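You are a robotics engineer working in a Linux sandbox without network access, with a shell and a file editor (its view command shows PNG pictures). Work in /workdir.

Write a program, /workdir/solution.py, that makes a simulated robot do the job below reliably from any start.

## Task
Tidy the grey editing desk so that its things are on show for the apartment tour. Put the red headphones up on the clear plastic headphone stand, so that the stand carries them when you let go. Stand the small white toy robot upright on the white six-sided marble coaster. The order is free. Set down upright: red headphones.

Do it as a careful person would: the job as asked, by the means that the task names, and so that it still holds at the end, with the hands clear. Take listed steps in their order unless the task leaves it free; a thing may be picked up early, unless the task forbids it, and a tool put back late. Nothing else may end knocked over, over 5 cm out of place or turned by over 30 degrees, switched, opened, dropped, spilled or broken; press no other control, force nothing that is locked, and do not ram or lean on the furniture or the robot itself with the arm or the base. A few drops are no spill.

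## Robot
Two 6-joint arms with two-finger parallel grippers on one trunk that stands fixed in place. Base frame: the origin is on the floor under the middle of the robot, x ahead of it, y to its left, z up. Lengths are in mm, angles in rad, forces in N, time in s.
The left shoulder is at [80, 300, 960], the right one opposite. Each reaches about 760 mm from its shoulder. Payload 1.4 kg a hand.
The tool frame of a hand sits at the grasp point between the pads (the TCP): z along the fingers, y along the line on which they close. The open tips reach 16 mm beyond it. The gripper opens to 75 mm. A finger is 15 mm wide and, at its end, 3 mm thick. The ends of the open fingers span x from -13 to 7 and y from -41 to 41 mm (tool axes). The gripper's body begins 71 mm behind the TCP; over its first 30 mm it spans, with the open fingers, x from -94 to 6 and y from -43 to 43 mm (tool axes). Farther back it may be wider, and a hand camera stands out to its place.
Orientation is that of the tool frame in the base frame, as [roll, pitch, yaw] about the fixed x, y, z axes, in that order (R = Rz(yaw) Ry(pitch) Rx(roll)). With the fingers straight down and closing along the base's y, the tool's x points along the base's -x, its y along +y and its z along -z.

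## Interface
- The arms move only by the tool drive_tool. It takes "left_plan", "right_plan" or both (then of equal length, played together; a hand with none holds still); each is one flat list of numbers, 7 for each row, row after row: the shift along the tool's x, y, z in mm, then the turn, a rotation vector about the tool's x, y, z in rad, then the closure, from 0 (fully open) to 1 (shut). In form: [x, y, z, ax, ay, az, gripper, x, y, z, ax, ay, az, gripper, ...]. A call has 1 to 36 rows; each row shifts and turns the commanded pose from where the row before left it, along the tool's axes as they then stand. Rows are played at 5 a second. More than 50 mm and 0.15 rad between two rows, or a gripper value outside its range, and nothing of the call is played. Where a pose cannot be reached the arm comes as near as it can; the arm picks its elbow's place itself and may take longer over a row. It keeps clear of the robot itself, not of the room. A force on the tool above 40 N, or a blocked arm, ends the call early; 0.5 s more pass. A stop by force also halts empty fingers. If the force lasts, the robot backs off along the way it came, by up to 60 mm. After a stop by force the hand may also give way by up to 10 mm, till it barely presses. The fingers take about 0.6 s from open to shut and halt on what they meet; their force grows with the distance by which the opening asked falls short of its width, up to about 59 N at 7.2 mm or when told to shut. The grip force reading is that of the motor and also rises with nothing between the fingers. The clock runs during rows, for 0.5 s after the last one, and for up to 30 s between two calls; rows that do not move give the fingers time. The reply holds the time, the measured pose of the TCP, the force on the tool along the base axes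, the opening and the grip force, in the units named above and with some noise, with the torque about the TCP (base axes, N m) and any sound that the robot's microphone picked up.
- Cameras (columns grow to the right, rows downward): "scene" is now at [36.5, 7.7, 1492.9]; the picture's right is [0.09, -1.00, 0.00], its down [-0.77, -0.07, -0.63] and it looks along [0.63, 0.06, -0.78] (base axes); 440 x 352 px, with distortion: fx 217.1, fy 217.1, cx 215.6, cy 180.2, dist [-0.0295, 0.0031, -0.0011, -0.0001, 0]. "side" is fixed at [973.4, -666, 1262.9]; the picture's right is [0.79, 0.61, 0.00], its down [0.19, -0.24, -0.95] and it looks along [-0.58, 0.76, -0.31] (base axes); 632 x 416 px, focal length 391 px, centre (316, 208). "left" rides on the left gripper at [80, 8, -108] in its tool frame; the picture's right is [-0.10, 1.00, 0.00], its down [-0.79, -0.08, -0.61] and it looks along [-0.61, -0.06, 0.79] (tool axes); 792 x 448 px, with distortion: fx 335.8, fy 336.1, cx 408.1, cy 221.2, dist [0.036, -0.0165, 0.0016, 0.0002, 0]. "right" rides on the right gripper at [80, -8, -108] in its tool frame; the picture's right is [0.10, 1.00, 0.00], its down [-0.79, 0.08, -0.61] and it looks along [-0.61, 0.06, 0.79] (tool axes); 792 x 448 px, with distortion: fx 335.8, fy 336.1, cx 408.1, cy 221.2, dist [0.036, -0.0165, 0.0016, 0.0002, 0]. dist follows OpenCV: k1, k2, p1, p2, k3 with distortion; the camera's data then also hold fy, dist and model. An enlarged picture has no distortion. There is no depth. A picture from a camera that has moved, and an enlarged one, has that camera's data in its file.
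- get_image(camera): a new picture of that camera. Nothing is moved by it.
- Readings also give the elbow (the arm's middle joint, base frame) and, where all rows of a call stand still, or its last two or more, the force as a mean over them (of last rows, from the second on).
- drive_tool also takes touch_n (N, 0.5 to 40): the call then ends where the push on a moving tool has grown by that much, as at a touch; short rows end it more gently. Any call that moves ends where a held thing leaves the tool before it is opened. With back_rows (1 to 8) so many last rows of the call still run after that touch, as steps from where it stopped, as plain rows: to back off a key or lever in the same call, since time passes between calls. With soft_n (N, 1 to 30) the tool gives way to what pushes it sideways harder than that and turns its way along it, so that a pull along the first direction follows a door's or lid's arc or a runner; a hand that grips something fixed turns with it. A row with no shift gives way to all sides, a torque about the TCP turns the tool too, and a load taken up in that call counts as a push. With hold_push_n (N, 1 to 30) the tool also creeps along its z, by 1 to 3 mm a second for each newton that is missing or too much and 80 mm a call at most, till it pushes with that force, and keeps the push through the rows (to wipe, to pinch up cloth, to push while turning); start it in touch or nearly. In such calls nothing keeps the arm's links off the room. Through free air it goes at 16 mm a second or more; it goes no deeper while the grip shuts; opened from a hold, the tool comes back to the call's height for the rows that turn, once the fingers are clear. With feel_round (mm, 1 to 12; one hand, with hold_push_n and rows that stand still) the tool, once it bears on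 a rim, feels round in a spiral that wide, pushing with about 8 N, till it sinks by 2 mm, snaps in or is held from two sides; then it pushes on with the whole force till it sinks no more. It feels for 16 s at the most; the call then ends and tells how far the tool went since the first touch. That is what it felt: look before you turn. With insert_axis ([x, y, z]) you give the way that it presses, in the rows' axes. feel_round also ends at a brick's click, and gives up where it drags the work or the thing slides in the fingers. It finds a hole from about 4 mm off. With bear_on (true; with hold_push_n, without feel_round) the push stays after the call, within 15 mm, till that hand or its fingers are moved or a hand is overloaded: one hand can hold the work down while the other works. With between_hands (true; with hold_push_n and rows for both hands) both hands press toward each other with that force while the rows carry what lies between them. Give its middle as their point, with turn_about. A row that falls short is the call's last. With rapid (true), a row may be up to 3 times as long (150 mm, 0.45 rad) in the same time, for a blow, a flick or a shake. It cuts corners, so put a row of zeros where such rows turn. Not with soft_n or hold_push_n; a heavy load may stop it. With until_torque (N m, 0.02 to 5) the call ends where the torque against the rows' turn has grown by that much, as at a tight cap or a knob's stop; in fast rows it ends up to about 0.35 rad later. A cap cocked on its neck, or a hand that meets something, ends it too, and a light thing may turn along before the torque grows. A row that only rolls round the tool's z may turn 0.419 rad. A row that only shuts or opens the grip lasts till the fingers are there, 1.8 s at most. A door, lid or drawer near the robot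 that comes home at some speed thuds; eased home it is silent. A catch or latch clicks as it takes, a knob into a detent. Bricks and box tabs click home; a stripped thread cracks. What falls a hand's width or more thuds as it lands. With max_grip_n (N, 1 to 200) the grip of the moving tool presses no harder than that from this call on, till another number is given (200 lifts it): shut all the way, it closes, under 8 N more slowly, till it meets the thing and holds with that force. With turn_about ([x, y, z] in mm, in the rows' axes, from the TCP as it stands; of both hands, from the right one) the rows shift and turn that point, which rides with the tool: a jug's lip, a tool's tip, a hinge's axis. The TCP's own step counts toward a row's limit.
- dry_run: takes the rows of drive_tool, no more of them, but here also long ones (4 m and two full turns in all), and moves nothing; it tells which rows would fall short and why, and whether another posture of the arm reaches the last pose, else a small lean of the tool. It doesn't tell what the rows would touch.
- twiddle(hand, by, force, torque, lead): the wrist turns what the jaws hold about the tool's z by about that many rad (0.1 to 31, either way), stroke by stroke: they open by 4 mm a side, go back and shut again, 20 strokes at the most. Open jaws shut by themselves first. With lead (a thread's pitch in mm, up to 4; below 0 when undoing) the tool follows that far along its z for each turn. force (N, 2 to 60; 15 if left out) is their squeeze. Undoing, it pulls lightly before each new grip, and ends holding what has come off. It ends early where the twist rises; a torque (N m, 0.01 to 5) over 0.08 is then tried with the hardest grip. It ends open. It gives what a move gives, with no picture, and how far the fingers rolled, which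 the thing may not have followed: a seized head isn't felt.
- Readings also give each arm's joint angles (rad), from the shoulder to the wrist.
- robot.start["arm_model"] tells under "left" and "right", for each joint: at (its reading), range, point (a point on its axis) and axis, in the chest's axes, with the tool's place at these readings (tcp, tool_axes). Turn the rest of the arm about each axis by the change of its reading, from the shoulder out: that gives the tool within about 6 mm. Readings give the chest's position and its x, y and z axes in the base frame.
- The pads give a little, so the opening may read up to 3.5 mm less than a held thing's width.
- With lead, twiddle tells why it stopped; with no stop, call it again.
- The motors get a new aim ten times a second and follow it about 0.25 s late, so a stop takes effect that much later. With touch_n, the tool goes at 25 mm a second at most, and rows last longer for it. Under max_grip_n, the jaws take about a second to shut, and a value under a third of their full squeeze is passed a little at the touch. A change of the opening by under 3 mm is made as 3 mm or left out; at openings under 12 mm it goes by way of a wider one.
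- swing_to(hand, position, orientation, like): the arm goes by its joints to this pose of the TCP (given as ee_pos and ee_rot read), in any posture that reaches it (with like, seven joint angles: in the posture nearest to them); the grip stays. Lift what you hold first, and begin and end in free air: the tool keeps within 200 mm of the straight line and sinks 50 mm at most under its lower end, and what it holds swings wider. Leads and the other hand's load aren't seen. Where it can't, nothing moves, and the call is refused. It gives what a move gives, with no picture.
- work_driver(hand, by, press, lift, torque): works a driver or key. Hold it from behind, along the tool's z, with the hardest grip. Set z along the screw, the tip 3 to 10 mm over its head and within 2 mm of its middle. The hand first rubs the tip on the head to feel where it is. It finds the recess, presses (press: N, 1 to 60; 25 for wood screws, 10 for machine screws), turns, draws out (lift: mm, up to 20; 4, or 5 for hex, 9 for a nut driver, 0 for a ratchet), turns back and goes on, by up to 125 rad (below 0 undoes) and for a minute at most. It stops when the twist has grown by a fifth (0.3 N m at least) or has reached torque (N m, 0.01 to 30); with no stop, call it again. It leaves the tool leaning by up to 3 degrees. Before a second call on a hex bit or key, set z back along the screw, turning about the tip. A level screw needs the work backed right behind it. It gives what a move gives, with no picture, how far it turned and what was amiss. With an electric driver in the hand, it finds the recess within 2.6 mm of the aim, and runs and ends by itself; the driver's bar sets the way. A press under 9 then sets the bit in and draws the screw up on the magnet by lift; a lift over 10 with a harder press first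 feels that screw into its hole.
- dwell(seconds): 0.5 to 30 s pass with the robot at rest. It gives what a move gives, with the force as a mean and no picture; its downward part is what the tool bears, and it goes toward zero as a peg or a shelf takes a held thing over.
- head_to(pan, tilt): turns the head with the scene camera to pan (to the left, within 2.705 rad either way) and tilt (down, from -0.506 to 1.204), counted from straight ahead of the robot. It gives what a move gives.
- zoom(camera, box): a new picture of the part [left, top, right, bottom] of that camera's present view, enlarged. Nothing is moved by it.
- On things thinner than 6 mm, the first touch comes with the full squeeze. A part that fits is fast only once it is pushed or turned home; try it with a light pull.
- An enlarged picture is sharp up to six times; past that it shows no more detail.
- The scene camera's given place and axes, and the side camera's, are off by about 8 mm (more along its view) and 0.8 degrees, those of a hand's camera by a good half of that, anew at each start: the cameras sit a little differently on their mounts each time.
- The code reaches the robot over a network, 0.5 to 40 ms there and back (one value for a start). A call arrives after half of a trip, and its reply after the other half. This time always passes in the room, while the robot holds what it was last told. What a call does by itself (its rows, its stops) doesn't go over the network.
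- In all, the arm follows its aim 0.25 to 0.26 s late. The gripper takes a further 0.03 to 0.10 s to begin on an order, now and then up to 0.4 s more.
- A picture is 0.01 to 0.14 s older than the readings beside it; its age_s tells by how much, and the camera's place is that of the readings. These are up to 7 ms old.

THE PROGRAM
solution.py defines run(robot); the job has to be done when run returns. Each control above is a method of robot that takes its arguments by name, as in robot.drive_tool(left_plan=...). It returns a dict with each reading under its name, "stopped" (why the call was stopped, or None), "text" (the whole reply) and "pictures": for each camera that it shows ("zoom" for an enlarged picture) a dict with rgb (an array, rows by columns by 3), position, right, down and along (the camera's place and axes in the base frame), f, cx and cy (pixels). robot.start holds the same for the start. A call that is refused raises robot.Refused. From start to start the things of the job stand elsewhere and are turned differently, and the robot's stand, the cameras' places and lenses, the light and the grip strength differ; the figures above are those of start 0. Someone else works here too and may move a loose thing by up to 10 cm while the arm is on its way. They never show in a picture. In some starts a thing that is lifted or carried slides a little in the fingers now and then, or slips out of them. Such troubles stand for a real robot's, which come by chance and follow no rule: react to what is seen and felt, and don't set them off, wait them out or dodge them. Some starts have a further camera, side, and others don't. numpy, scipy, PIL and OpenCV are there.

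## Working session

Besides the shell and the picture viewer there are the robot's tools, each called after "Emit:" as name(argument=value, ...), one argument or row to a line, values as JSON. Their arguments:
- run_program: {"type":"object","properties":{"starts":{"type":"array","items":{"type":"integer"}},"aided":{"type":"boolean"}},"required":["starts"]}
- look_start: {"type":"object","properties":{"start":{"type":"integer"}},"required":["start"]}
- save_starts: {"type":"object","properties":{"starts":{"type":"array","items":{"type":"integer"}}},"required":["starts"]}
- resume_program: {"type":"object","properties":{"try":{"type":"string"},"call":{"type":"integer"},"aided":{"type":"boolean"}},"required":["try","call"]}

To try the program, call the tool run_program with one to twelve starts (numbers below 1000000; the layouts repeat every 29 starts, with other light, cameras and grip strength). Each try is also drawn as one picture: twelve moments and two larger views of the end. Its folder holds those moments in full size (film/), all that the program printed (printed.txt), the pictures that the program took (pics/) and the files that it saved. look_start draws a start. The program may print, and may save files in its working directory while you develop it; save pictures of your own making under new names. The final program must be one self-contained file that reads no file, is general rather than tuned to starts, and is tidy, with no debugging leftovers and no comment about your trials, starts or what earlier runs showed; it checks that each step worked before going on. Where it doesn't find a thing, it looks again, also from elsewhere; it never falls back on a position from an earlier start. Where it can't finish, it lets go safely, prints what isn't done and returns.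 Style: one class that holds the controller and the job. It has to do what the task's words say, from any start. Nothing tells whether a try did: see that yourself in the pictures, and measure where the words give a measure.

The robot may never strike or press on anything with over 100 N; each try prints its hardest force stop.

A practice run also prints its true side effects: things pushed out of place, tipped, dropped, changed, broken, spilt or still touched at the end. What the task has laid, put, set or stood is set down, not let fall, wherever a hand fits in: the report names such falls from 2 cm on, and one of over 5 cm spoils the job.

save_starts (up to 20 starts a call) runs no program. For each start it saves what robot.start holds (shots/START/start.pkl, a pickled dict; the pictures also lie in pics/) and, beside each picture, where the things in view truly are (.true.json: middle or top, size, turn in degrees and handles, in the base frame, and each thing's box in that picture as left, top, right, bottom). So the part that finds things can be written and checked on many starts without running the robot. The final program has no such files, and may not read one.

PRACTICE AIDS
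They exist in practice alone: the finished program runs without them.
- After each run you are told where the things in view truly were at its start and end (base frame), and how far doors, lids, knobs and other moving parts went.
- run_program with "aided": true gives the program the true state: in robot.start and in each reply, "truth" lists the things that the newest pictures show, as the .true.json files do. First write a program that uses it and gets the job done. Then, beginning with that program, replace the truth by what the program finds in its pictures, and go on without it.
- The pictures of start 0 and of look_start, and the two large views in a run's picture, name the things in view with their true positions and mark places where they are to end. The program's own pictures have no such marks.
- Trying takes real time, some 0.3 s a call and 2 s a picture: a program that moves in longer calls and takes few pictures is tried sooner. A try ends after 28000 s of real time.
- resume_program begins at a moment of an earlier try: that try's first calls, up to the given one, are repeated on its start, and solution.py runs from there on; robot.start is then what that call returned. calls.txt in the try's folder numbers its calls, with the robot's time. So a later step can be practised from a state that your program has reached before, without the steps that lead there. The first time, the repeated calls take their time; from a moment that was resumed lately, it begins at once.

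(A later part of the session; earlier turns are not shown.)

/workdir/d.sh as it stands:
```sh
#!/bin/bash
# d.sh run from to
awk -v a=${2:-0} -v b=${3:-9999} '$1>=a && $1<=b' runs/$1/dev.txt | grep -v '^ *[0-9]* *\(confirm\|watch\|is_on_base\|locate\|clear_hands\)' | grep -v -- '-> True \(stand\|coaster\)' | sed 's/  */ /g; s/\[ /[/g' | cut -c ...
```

Emit:
run_program(
  starts=[1,4,9,12,17,22],
  aided=true,
)

```text
start 1: the program ran to its end; ended at 153 s after 153 calls; force stops 0; side effects: headphone stand was pushed out of place; picture: runs/020_start1/film.png
truly, at the start (base frame, mm): red headphones middle [460.0, 63.0, 794.0], turned 45.0 degrees; headphone stand middle [660.0, -215.0, 880.0], turned -68.0 degrees; toy robot middle [709.0, 207.0, 917.0], turned -93.0 degrees; marble coaster middle [566.0, -80.0, 765.0], turned 61.0 degrees; power adapter middle [507.0, 384.0, 771.0], turned 125.0 degrees; video cable middle [426.0, 469.0, 763.0]; wide video plug middle [308.0, 451.0, 764.0], turned -148.0 degrees; left monitor middle [392.0, 615.0, 935.0], turned -26.0 degrees; left monitor screen middle [383.0, 599.0, 1080.0], turned to -0.0 degrees (shut -2.0, open 18.0); left desk drawer middle [139.0, 447.0, 683.0], slid to 0.0 (shut 0.0, open 300.0); right monitor middle [779.0, 228.0, 935.0], turned -66.0 degrees; right desk drawer middle [595.0, -9.0, 683.0], slid to 0.0 (shut 0.0, open 180.0); left white drawer middle [228.0, 672.0, 792.0], slid to 0.0 (shut 0.0, open 180.0); right monitor screen middle [762.0, 221.0, 1080.0], turned to -0.0 degrees (shut -2.0, open 18.0); card reader middle [228.0, 692.0, 868.0], turned -57.0 degrees; printer print button middle [805.0, -380.0, 777.0], slid to -0.0 (shut 0.0, open 2.0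)
truly, at the end (base frame, mm): red headphones middle [712.0, -236.0, 905.0], turned 87.0 degrees; headphone stand middle [713.0, -234.0, 880.0], turned -70.0 degrees; toy robot middle [570.0, -82.0, 819.0], turned -132.0 degrees; marble coaster middle [567.0, -80.0, 765.0], turned 61.0 degrees; wide video plug middle [308.0, 451.0, 764.0], turned -148.0 degrees; video cable middle [426.0, 469.0, 763.0]; power adapter middle [507.0, 384.0, 771.0], turned 125.0 degrees; left monitor screen middle [383.0, 599.0, 1080.0], turned to -0.0 degrees (shut -2.0, open 18.0); left monitor middle [392.0, 615.0, 935.0], turned -26.0 degrees; charging cable middle [616.0, 341.0, 763.0]; left desk drawer middle [139.0, 447.0, 683.0], slid to 0.0 (shut 0.0, open 300.0); card reader middle [228.0, 692.0, 868.0], turned -57.0 degrees; left white drawer middle [228.0, 672.0, 792.0], slid to 0.0 (shut 0.0, open 180.0)
truly, parts that move: left monitor screen turns from -2 (shut) to 18 (open) degrees: -0 at the start, -0 to -0 on the way, -0 at the end; left desk drawer slides from 0 (shut) to 300 (open) mm: 0 at the start, 0 to 0 on the way, 0 at the end; right desk drawer slides from 0 (shut) to 180 (open) mm: 0 at the start, 0 to 0 on the way, 0 at the end; left white drawer slides from 0 (shut) to 180 (open) mm: 0 at the start, 0 to 0 on the way, 0 at the end; right monitor screen turns from -2 (shut) to 18 (open) degrees: -0 at the start, -0.1 to -0 on the way, -0.1 at the end; printer print button slides from 0 (shut) to 2 (open) mm: -0 at the start, -0 to -0 on the way, -0 at the end; printer power button slides from 0 (shut) to 2 (open) mm: -0 at the start, -0 to -0 on the way, -0 at the end; left monitor power button slides from 0 (shut) to 2 (open) mm: -0 at the start, -0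 to -0 on the way, -0 at the end
STALE headphones [-31.  23.   0.]
STALE stand [89. 14.  0.]
STALE toy [-90.  -9.  -8.]
STALE coaster [ -6. -50.   0.]
Done: the headphones on the stand.
Done: the toy on the coaster.
calls 153 cpu 38

start 4: the program ran to its end; ended at 207 s after 230 calls; force stops 0; side effects: none; picture: runs/020_start4/film.png
truly, at the start (base frame, mm): red headphones middle [460.0, 63.0, 794.0], turned 45.0 degrees; headphone stand middle [676.0, -272.0, 880.0], turned 105.0 degrees; toy robot middle [709.0, 207.0, 917.0], turned -93.0 degrees; marble coaster middle [655.0, -56.0, 765.0], turned -74.0 degrees; video cable middle [426.0, 469.0, 763.0]; wide video plug middle [308.0, 451.0, 764.0], turned -148.0 degrees; charging cable middle [616.0, 341.0, 763.0]; left monitor middle [392.0, 615.0, 935.0], turned -26.0 degrees; left monitor screen middle [383.0, 599.0, 1080.0], turned to -0.0 degrees (shut -2.0, open 18.0); left desk drawer middle [139.0, 447.0, 683.0], slid to 0.0 (shut 0.0, open 300.0); right monitor middle [779.0, 228.0, 935.0], turned -66.0 degrees; right desk drawer middle [595.0, -9.0, 683.0], slid to 0.0 (shut 0.0, open 180.0); left white drawer middle [228.0, 672.0, 792.0], slid to 0.0 (shut 0.0, open 180.0); right monitor screen middle [762.0, 221.0, 1080.0], turned to -0.0 degrees (shut -2.0, open 18.0); card reader middle [228.0, 692.0, 868.0], turned -57.0 degrees; plug adapter middle [157.0, 666.0, 863.0], turned -20.0 degrees
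truly, at the end (base frame, mm): red headphones middle [675.0, -271.0, 904.0], turned 72.0 degrees; headphone stand middle [676.0, -272.0, 880.0], turned 105.0 degrees; toy robot middle [651.0, -59.0, 819.0], turned -118.0 degrees; marble coaster middle [656.0, -56.0, 765.0], turned -74.0 degrees; wide video plug middle [308.0, 451.0, 764.0], turned -148.0 degrees; memory stick middle [244.0, 565.0, 864.0], turned -41.0 degrees; left monitor screen middle [383.0, 599.0, 1080.0], turned to -0.0 degrees (shut -2.0, open 18.0); left monitor middle [392.0, 615.0, 935.0], turned -26.0 degrees; charging cable middle [616.0, 341.0, 763.0]; left desk drawer middle [139.0, 447.0, 683.0], slid to 0.0 (shut 0.0, open 300.0); left white drawer middle [228.0, 672.0, 792.0], slid to 0.0 (shut 0.0, open 180.0)
truly, parts that move: left monitor screen turns from -2 (shut) to 18 (open) degrees: -0 at the start, -0 to -0 on the way, -0 at the end; left desk drawer slides from 0 (shut) to 300 (open) mm: 0 at the start, 0 to 0 on the way, 0 at the end; right desk drawer slides from 0 (shut) to 180 (open) mm: 0 at the start, 0 to 0 on the way, 0 at the end; left white drawer slides from 0 (shut) to 180 (open) mm: 0 at the start, 0 to 0 on the way, 0 at the end; right monitor screen turns from -2 (shut) to 18 (open) degrees: -0 at the start, -0.1 to -0 on the way, -0.1 at the end; left monitor power button slides from 0 (shut) to 2 (open) mm: -0 at the start, -0 to -0 on the way, -0 at the end; right white drawer slides from 0 (shut) to 180 (open) mm: 0 at the start, 0 to 0 on the way, 0 at the end; right monitor power button slides from 0 (shut) to 2 (open) mm: -0 at the start, -0 to -0 on the way, -0 at the end
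STALE headphones [-20. -71.   0.]
Setback: the headphones is not where it was seen.
STALE stand [45. 52.  0.]
Setback: the stand can't be found.
Setback: the stand can't be found.
STALE toy [-30. -43.  -7.]
STALE coaster [-25. -70.   0.]
Setback: the coaster can't be found.
Setback: the coaster can't be found.
Done: the headphones on the stand.
Done: the toy on the coaster.
calls 230 cpu 50

start 9: the program ran to its end; ended at 445 s after 235 calls; force stops 0; side effects: toy robot tipped; toy robot on the floor; picture: runs/020_start9/film.png
truly, at the start (base frame, mm): red headphones middle [425.0, 28.0, 794.0], turned 45.0 degrees; headphone stand middle [721.0, -250.0, 880.0], turned 62.0 degrees; toy robot middle [674.0, 172.0, 917.0], turned -93.0 degrees; marble coaster middle [584.0, -122.0, 765.0], turned 136.0 degrees; video cable middle [390.0, 434.0, 763.0]; wide video plug middle [273.0, 416.0, 764.0], turned -148.0 degrees; left monitor power button middle [562.0, 442.0, 936.0], slid to -0.0 (shut 0.0, open 2.0); left monitor middle [356.0, 580.0, 935.0], turned -26.0 degrees; memory stick middle [208.0, 530.0, 864.0], turned -41.0 degrees; left monitor screen middle [347.0, 563.0, 1080.0], turned to -0.0 degrees (shut -2.0, open 18.0); right desk drawer middle [560.0, -45.0, 683.0], slid to 0.0 (shut 0.0, open 180.0); right monitor middle [744.0, 192.0, 935.0], turned -66.0 degrees; left desk drawer middle [104.0, 411.0, 683.0], slid to 0.0 (shut 0.0, open 300.0); right monitor screen middle [726.0, 186.0, 1080.0], turned to -0.0 degrees (shut -2.0, open 18.0); left white drawer middle [192.0, 637.0, 792.0], slid to 0.0 (shut 0.0, open 180.0); card reader middle [192.0, 656.0, 868.0], turned -57.0 degrees
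truly, at the end (base frame, mm): red headphones middle [720.0, -250.0, 905.0], turned 103.0 degrees; headphone stand middle [721.0, -250.0, 880.0], turned 62.0 degrees; toy robot middle [863.0, -469.0, 19.0], turned 50.0 degrees; marble coaster middle [584.0, -122.0, 765.0], turned 136.0 degrees; wide video plug middle [273.0, 416.0, 764.0], turned -148.0 degrees; left monitor screen middle [347.0, 563.0, 1080.0], turned to -0.0 degrees (shut -2.0, open 18.0); video cable middle [390.0, 434.0, 763.0]; memory stick middle [208.0, 530.0, 864.0], turned -41.0 degrees; left monitor middle [356.0, 580.0, 935.0], turned -26.0 degrees; charging cable middle [580.0, 306.0, 763.0]; card reader middle [192.0, 656.0, 868.0], turned -57.0 degrees; left white drawer middle [192.0, 637.0, 792.0], slid to 0.0 (shut 0.0, open 180.0); left desk drawer middle [104.0, 411.0, 683.0], slid to 0.0 (shut 0.0, open 300.0); right monitor screen middle [726.0, 186.0, 1080.0], turned to -0.1 degrees (shut -2.0, open 18.0); right desk drawer middle [560.0, -45.0, 683.0], slid to 0.0 (shut 0.0, open 180.0)
truly, parts that move: left monitor power button slides from 0 (shut) to 2 (open) mm: -0 at the start, -0 to -0 on the way, -0 at the end; left monitor screen turns from -2 (shut) to 18 (open) degrees: -0 at the start, -0 to -0 on the way, -0 at the end; right desk drawer slides from 0 (shut) to 180 (open) mm: 0 at the start, 0 to 0 on the way, 0 at the end; left desk drawer slides from 0 (shut) to 300 (open) mm: 0 at the start, 0 to 0 on the way, 0 at the end; right monitor screen turns from -2 (shut) to 18 (open) degrees: -0 at the start, -0.1 to -0 on the way, -0.1 at the end; left white drawer slides from 0 (shut) to 180 (open) mm: 0 at the start, 0 to 0 on the way, 0 at the end; right white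 drawer slides from 0 (shut) to 180 (open) mm: 0 at the start, 0 to 0 on the way, 0 at the end; right monitor power button slides from 0 (shut) to 2 (open) mm: -0 at the start, -0 to -0 on the way, -0 at the end
STALE headphones [-51.   2.   0.]
STALE stand [-34.  27.   0.]
STALE toy [-86.  22.  -7.]
Setback: the toy has been moved.
STALE coaster [-65. -20.   0.]
Setback: the toy can't be found.
Setback: the toy can't be found.
Setback: the toy can't be found.
Setback: the toy can't be found.
Setback: the toy can't be found.
Setback: the toy can't be found.
Setback: the toy can't be found.
Setback: the toy can't be found.
Setback: the toy can't be found.
Done: the headphones on the stand.
Not done: the toy on the coaster.
calls 235 cpu 360

start 12: the program ran to its end; ended at 151 s after 162 calls; force stops 0; side effects: none; picture: runs/020_start12/film.png
truly, at the start (base frame, mm): red headphones middle [425.0, 28.0, 794.0], turned 45.0 degrees; headphone stand middle [757.0, -217.0, 880.0], turned -36.0 degrees; toy robot middle [674.0, 172.0, 917.0], turned -93.0 degrees; marble coaster middle [571.0, -125.0, 765.0], turned -7.0 degrees; wide video plug middle [273.0, 416.0, 764.0], turned -148.0 degrees; left monitor middle [356.0, 580.0, 935.0], turned -26.0 degrees; memory stick middle [208.0, 530.0, 864.0], turned -41.0 degrees; left monitor screen middle [347.0, 563.0, 1080.0], turned to -0.0 degrees (shut -2.0, open 18.0); right desk drawer middle [560.0, -45.0, 683.0], slid to 0.0 (shut 0.0, open 180.0); right monitor middle [744.0, 192.0, 935.0], turned -66.0 degrees; left desk drawer middle [104.0, 411.0, 683.0], slid to 0.0 (shut 0.0, open 300.0); right monitor screen middle [726.0, 186.0, 1080.0], turned to -0.0 degrees (shut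 -2.0, open 18.0); left white drawer middle [192.0, 637.0, 792.0], slid to 0.0 (shut 0.0, open 180.0); card reader middle [192.0, 656.0, 868.0], turned -57.0 degrees; printer power button middle [794.0, -391.0, 777.0], slid to -0.0 (shut 0.0, open 2.0); plug adapter middle [122.0, 631.0, 863.0], turned -20.0 degrees
truly, at the end (base frame, mm): red headphones middle [749.0, -218.0, 904.0], turned 93.0 degrees; headphone stand middle [757.0, -217.0, 880.0], turned -36.0 degrees; toy robot middle [573.0, -128.0, 819.0], turned -132.0 degrees; marble coaster middle [571.0, -125.0, 765.0], turned -7.0 degrees; wide video plug middle [273.0, 416.0, 764.0], turned -148.0 degrees; left monitor screen middle [347.0, 563.0, 1080.0], turned to -0.0 degrees (shut -2.0, open 18.0); memory stick middle [208.0, 530.0, 864.0], turned -41.0 degrees; left monitor middle [356.0, 580.0, 935.0], turned -26.0 degrees; charging cable middle [580.0, 306.0, 763.0]; card reader middle [192.0, 656.0, 868.0], turned -57.0 degrees; left white drawer middle [192.0, 637.0, 792.0], slid to 0.0 (shut 0.0, open 180.0); right monitor screen middle [726.0, 186.0, 1080.0], turned to -0.1 degrees (shut -2.0, open 18.0); right desk drawer middle [560.0, -45.0, 683.0], slid to 0.0 (shut 0.0, open 180.0); right monitor middle [744.0, 192.0, 935.0], turned -66.0 degrees
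truly, parts that move: left monitor screen turns from -2 (shut) to 18 (open) degrees: -0 at the start, -0 to -0 on the way, -0 at the end; right desk drawer slides from 0 (shut) to 180 (open) mm: 0 at the start, 0 to 0 on the way, 0 at the end; left desk drawer slides from 0 (shut) to 300 (open) mm: 0 at the start, 0 to 0 on the way, 0 at the end; right monitor screen turns from -2 (shut) to 18 (open) degrees: -0 at the start, -0.1 to -0 on the way, -0.1 at the end; left white drawer slides from 0 (shut) to 180 (open) mm: 0 at the start, 0 to 0 on the way, 0 at the end; printer power button slides from 0 (shut) to 2 (open) mm: -0 at the start, -0 to -0 on the way, -0 at the end; left monitor power button slides from 0 (shut) to 2 (open) mm: -0 at the start, -0 to -0 on the way, -0 at the end; right white drawer slides from 0 (shut) to 180 (open) mm: 0 at the start, 0 to 0 on the way, 0 at the end
STALE headphones [ 76. -15.   0.]
Setback: the headphones is not where it was seen.
STALE stand [-36.  32.   0.]
STALE toy [-16. -65.  -7.]
STALE coaster [-52.  -4.   0.]
Setback: the coaster can't be found.
Setback: the coaster can't be found.
Done: the headphones on the stand.
Done: the toy on the coaster.
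calls 162 cpu 35

start 17: the program ran to its end; ended at 244 s after 223 calls; force stops 0; side effects: none; picture: runs/020_start17/film.png
truly, at the start (base frame, mm): red headphones middle [460.0, -7.0, 794.0], turned 45.0 degrees; headphone stand middle [754.0, -236.0, 880.0], turned 27.0 degrees; toy robot middle [709.0, 136.0, 917.0], turned -93.0 degrees; marble coaster middle [581.0, -183.0, 765.0], turned 127.0 degrees; wide video plug middle [378.0, 397.0, 764.0], turned 144.0 degrees; video cable middle [426.0, 398.0, 763.0]; power adapter middle [507.0, 313.0, 771.0], turned 125.0 degrees; wide video plug middle [308.0, 380.0, 764.0], turned -148.0 degrees; left monitor middle [392.0, 544.0, 935.0], turned -26.0 degrees; memory stick middle [244.0, 495.0, 864.0], turned -41.0 degrees; charging cable middle [616.0, 270.0, 763.0]; left monitor screen middle [383.0, 528.0, 1080.0], turned to -0.0 degrees (shut -2.0, open 18.0); left desk drawer middle [139.0, 376.0, 683.0], slid to 0.0 (shut 0.0, open 300.0); left white drawer middle [228.0, 601.0, 792.0], slid to 0.0 (shut 0.0, open 180.0); right desk drawer middle [595.0, -80.0, 683.0], slid to 0.0 (shut 0.0, open 180.0); card reader middle [228.0, 621.0, 868.0], turned -57.0 degrees
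truly, at the end (base frame, mm): red headphones middle [755.0, -236.0, 904.0], turned 91.0 degrees; headphone stand middle [754.0, -236.0, 880.0], turned 27.0 degrees; toy robot middle [589.0, -176.0, 819.0], turned 101.0 degrees; marble coaster middle [581.0, -183.0, 765.0], turned 127.0 degrees; memory stick middle [244.0, 495.0, 864.0], turned -41.0 degrees; wide video plug middle [308.0, 380.0, 764.0], turned -148.0 degrees; left monitor screen middle [383.0, 528.0, 1080.0], turned to -0.0 degrees (shut -2.0, open 18.0); wide video plug middle [378.0, 397.0, 764.0], turned 144.0 degrees; left monitor middle [392.0, 544.0, 935.0], turned -26.0 degrees; video cable middle [426.0, 398.0, 763.0]; power adapter middle [507.0, 313.0, 771.0], turned 125.0 degrees; card reader middle [228.0, 621.0, 868.0], turned -57.0 degrees; left white drawer middle [228.0, 601.0, 792.0], slid to 0.0 (shut 0.0, open 180.0); left desk drawer middle [139.0, 376.0, 683.0], slid to 0.0 (shut 0.0, open 300.0); charging cable middle [616.0, 270.0, 763.0]; right desk drawer middle [595.0, -80.0, 683.0], slid to 0.0 (shut 0.0, open 180.0)
truly, parts that move: left monitor screen turns from -2 (shut) to 18 (open) degrees: -0 at the start, -0 to -0 on the way, -0 at the end; left desk drawer slides from 0 (shut) to 300 (open) mm: 0 at the start, 0 to 0 on the way, 0 at the end; left white drawer slides from 0 (shut) to 180 (open) mm: 0 at the start, 0 to 0 on the way, 0 at the end; right desk drawer slides from 0 (shut) to 180 (open) mm: 0 at the start, 0 to 0 on the way, 0 at the end; left monitor power button slides from 0 (shut) to 2 (open) mm: -0 at the start, -0 to -0 on the way, -0 at the end; right monitor power button slides from 0 (shut) to 2 (open) mm: -0 at the start, -0 to -0 on the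 way, -0 at the end; printer power button slides from 0 (shut) to 2 (open) mm: -0 at the start, -0 to -0 on the way, -0 at the end; printer print button slides from 0 (shut) to 2 (open) mm: -0 at the start, -0 to -0 on the way, -0 at the end
STALE headphones [-25.  52.   0.]
STALE stand [-33.  16.   0.]
STALE toy [-44. -74.  -7.]
Setback: the toy is not where it was seen.
STALE coaster [-56.  17.   0.]
Setback: the coaster can't be found.
Setback: the coaster can't be found.
Setback: the toy is not where it was seen.
Done: the headphones on the stand.
Done: the toy on the coaster.
calls 223 cpu 69

start 22: the program ran to its end; ended at 160 s after 156 calls; force stops 0; side effects: none; picture: runs/020_start22/film.png
truly, at the start (base frame, mm): red headphones middle [495.0, 28.0, 794.0], turned 45.0 degrees; headphone stand middle [742.0, -312.0, 880.0], turned -89.0 degrees; toy robot middle [745.0, 172.0, 917.0], turned -93.0 degrees; marble coaster middle [670.0, -122.0, 765.0], turned -74.0 degrees; wide video plug middle [344.0, 416.0, 764.0], turned -148.0 degrees; video cable middle [461.0, 434.0, 763.0]; charging cable middle [651.0, 306.0, 763.0]; left monitor middle [427.0, 580.0, 935.0], turned -26.0 degrees; left desk drawer middle [175.0, 411.0, 683.0], slid to 0.0 (shut 0.0, open 300.0); left monitor screen middle [418.0, 563.0, 1080.0], turned to -0.0 degrees (shut -2.0, open 18.0); left white drawer middle [263.0, 637.0, 792.0], slid to 0.0 (shut 0.0, open 180.0); right desk drawer middle [631.0, -45.0, 683.0], slid to 0.0 (shut 0.0, open 180.0); right monitor middle [815.0, 192.0, 935.0], turned -66.0 degrees
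truly, at the end (base frame, mm): red headphones middle [740.0, -312.0, 905.0], turned 82.0 degrees; headphone stand middle [742.0, -312.0, 880.0], turned -89.0 degrees; toy robot middle [671.0, -115.0, 819.0], turned -161.0 degrees; marble coaster middle [670.0, -122.0, 765.0], turned -74.0 degrees; wide video plug middle [344.0, 416.0, 764.0], turned -148.0 degrees; memory stick middle [279.0, 530.0, 864.0], turned -41.0 degrees; left monitor screen middle [418.0, 563.0, 1080.0], turned to -0.0 degrees (shut -2.0, open 18.0); left monitor middle [427.0, 580.0, 935.0], turned -26.0 degrees; left desk drawer middle [175.0, 411.0, 683.0], slid to 0.0 (shut 0.0, open 300.0); card reader middle [263.0, 656.0, 868.0], turned -57.0 degrees; left white drawer middle [263.0, 637.0, 792.0], slid to 0.0 (shut 0.0, open 180.0); charging cable middle [651.0, 306.0, 763.0]
truly, parts that move: left desk drawer slides from 0 (shut) to 300 (open) mm: 0 at the start, 0 to 0 on the way, 0 at the end; left monitor screen turns from -2 (shut) to 18 (open) degrees: -0 at the start, -0 to -0 on the way, -0 at the end; left white drawer slides from 0 (shut) to 180 (open) mm: 0 at the start, 0 to 0 on the way, 0 at the end; right desk drawer slides from 0 (shut) to 180 (open) mm: 0 at the start, 0 to 0 on the way, 0 at the end; left monitor power button slides from 0 (shut) to 2 (open) mm: -0 at the start, -0 to -0 on the way, -0 at the end; right white drawer slides from 0 (shut) to 180 (open) mm: 0 at the start, 0 to 0 on the way, 0 at the end; right monitor power button slides from 0 (shut) to 2 (open) mm: -0 at the start, -0 to -0 on the way, -0 at the end; printer print button slides from 0 (shut) to 2 (open) mm: -0 at the start, -0 to -0 on the way, -0 at the end
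STALE headphones [-92.   3.   0.]
Setback: the headphones is not where it was seen.
STALE stand [-43.  44.   0.]
Setback: the right arm was stopped: out of reach.
STALE toy [-66.  20.  -8.]
STALE coaster [34. -8.  0.]
Setback: the toy can't be put there as it is held.
Setback: the toy can't be put there as it is held.
Done: the headphones on the stand.
Done: the toy on the coaster.
calls 156 cpu 46
```

```bash
cd /workdir && ./d.sh 020_start1 22 50 170 | grep -v 'search fingers\|0.00 None\|search headphones' | head -48; echo; grep -n 'STALE coaster' runs/020_start9/dev.txt
```

```text
 22 drive right 4 t=24 [437.8 -0.8 798.7] F [1.9, -0.1, 1.6] gap 75.0 
 23 drive right 2 t=25 [429.6 -0.4 785. ] F [-3.5, -2.2, 1.0] gap 75.0 
 24 drive right 1 t=26 [431.8 -0.7 785.5] F [2.5, 0.5, 0.2] gap 75.0 
 25 drive right 4 t=28 [432.4 0.7 785. ] F [4.4, 0.9, 0.2] gap 31.2 
 25 STALE stand [89. 14. 0.]
 25 draw_clear
 26 drive right 4 t=29 [426. -7.4 795.1] F [-8.5, -4.4, -2.1] gap 31.2 load [445.4 87. 800.3] yaw 49 tilt 100.9 TRUE [457. 53. 798.] yaw 42 tilt 100 
 27 drive right 3 t=30 [435.9 -4.7 811. ] F [2.2, 0.7, -4.2] gap 31.2 load [455.5 89.5 818.3] yaw 49 tilt 99.6 TRUE [466. 56. 815.] yaw 42 tilt 99 
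 27 carry
 28 -> 19.6
 28 come_down
 29 drive right 8 t=33 [507.9 -96.1 855.6] F [9.6, 5.4, -4.1] gap 31.0 load [537.5 -18.9 867.7] yaw 53 tilt 70.2 TRUE [521. -30. 843.] yaw 53 tilt 67 
 30 search stand 18 0.20 [807.9 -213.2 880.2] yaw 135 tilt 0.4 TRUE [660. -215. 880.] yaw -68 tilt 0 0.1s
 30 -> False stand [773.7 -191.7 878.2] yaw 93 tilt 0.3 TRUE [660. -215. 880.] yaw -68 tilt 0
 30 -> 8.3
 31 drive right 9 t=36 [587.3 -177.6 901.5] F [2.9, 1.2, -1.7] gap 31.0 load [609.2 -101.6 890.2] yaw 67 tilt 33.5 TRUE [591. -111. 868.] yaw 67 tilt 40 
 32 search stand 18 0.18 [813.2 -208.6 880.3] yaw 138 tilt 0.4 TRUE [660. -215. 880.] yaw -68 tilt 0 0.1s
 32 -> False stand [773.7 -191.7 878.2] yaw 93 tilt 0.3 TRUE [660. -215. 880.] yaw -68 tilt 0
 32 -> 9.4
 33 drive right 9 t=39 [663.5 -251.9 937.3] F [-9.5, -0.5, -0.1] gap 31.0 load [695.8 -184.2 898.2] yaw 77 tilt 4.2 TRUE [679. -194. 874.] yaw 77 tilt 9 
 34 search stand 18 0.10 [803.7 -201. 880. ] yaw 110 tilt 0.5 TRUE [710. -235. 880.] yaw -70 tilt 0 0.1s
 34 -> False stand [773.7 -191.7 878.2] yaw 93 tilt 0.3 TRUE [710. -235. 880.] yaw -70 tilt 0
 35 search stand 18 0.10 [772.5 -193.2 880.2] yaw 42 tilt 1.8 TRUE [710. -235. 880.] yaw -70 tilt 0 0.1s
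 35 -> False stand [773.7 -191.7 878.2] yaw 93 tilt 0.3 TRUE [710. -235. 880.] yaw -70 tilt 0
 36 search stand 54 0.53 [1002.8 -33.7 879.7] yaw 22 tilt 0.3 TRUE [710. -235. 880.] yaw -70 tilt 0 0.7s
 37 search stand 18 0.43 [1003.5 -29.3 880. ] yaw 44 tilt 2.3 TRUE [710. -235. 880.] yaw -70 tilt 0 0.1s
 37 -> False stand None TRUE [710. -235. 880.] yaw -70 tilt 0
 38 search stand 54 0.40 [636.4 458.6 980. ] yaw 132 tilt 0.8 TRUE [710. -235. 880.] yaw -70 tilt 0 0.6s
 39 search stand 54 0.65 [732.5 -225.9 879.9] yaw 109 tilt 0.4 TRUE [710. -235. 880.] yaw -70 tilt 0 0.6s
 40 search stand 18 0.64 [733.6 -226. 879. ] yaw 109 tilt 0.3 TRUE [711. -235. 880.] yaw -70 tilt 0 0.1s
 40 -> 52.8
 41 drive right 5 t=44 [610.1 -292.5 980.3] F [7.2, 0.8, -5.7] gap 31.0 load [639.6 -220. 928. ] yaw 86 tilt 0.8 TRUE [624. -234. 917.] yaw 86 tilt 1 
 42 -> 3.9
 42 -> [628.7 -220.1 932.1] yaw 86 tilt 0.0 > [733.6 -226. 904.1] yaw 86 tilt 0.0
 42 hang
 43 drive right 4 t=46 [632.1 -290.2 1002.2] F [-3.7, 0.8, 1.3] gap 31.0 load [664.3 -221.7 943.3] yaw 86 tilt 1.6 TRUE [645. -232. 940.] yaw 88 tilt 1 
 44 -> 1.1
 45 drive right 4 t=48 [657.7 -289.7 993.2] F [-6.1, 0.4, -2.0] gap 31.0 load [690.1 -222. 931.9] yaw 87 tilt 0.3 TRUE [670. -232. 930.] yaw 88 tilt 0 
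 46 -> 0.6
 47 drive right 3 t=50 [677.9 -290.3 993.4] F [-9.6, -0.5, -0.5] gap 31.0 load [711. -223.3 931.8] yaw 86 tilt 0.2 TRUE [690. -233. 930.] yaw 87 tilt 0 
 48 -> 0.8
 49 drive right 2 t=52 [690.8 -291.9 994.4] F [-6.4, 0.5, -1.2] gap 31.0 load [722.6 -224.7 933.7] yaw 86 tilt 0.1 TRUE [703. -233. 930.] yaw 87 tilt 0 
 50 -> 0.7

231: 87 STALE coaster [-65. -20.   0.]
```

```bash
cd /workdir; ls; wc -l src/*; cat build.sh; cat d.sh
```

```text
__pycache__
aided_v1.py
build.sh
bundle.py
d.sh
data.py
dev.py
e1.py
ed.py
fingers.pkl
kin.py
lay.py
mc.py
mc2.py
mc_none.txt
mock.py
mont.py
phones.pkl
pics
room.pkl
runs
shapes_dev.py
shots
show.py
solution.py
src
src_015
stand.pkl
start0
summ.py
summ2.py
t1.py
t10.py
t11.py
t12.py
t13.py
t14.py
t15.py
t16.py
t17.py
t18.py
t19.py
t2.py
t3.py
t4.py
t5.py
t6.py
t7.py
t8.py
t9.py
tl.py
toy.pkl
util.py
v
wide.py
  128 src/a_geometry.py
   90 src/b_shapes.py
   15 src/body.py
  210 src/c_vision.py
  196 src/d_arm.py
    8 src/droptest.py
  759 src/e_controller.py
    5 src/head.txt
   23 src/inject.py
   36 src/moved.py
   57 src/z_dev.py
 1527 total
#!/bin/bash
# build.sh [dev]
cd /workdir
python - "$1" <<'P'
import sys,glob
t=[open(f).read().strip('\n') for f in sorted(glob.glob('src/[a-e]_*.py'))]
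s=open('src/head.txt').read()+t[0]+'\n\n\n'+'\n\n\n'.join(t[1:])+'\n'
if sys.argv[1]: s+='\n\n'+open('src/z_dev.py').read()
if sys.argv[1] not in('','dev'): s+='\n\n'+open('src/%s.py'%sys.argv[1]).read()
open('solution.py','w').write(s)
P
python -m py_compile solution.py && wc -l solution.py
#!/bin/bash
# d.sh run from to
awk -v a=${2:-0} -v b=${3:-9999} '$1>=a && $1<=b' runs/$1/dev.txt | grep -v '^ *[0-9]* *\(confirm\|watch\|is_on_base\|locate\|clear_hands\)' | grep -v -- '-> True \(stand\|coaster\)' | sed 's/  */ /g; s/\[ /[/g' | cut -c1-${4:-200}
```

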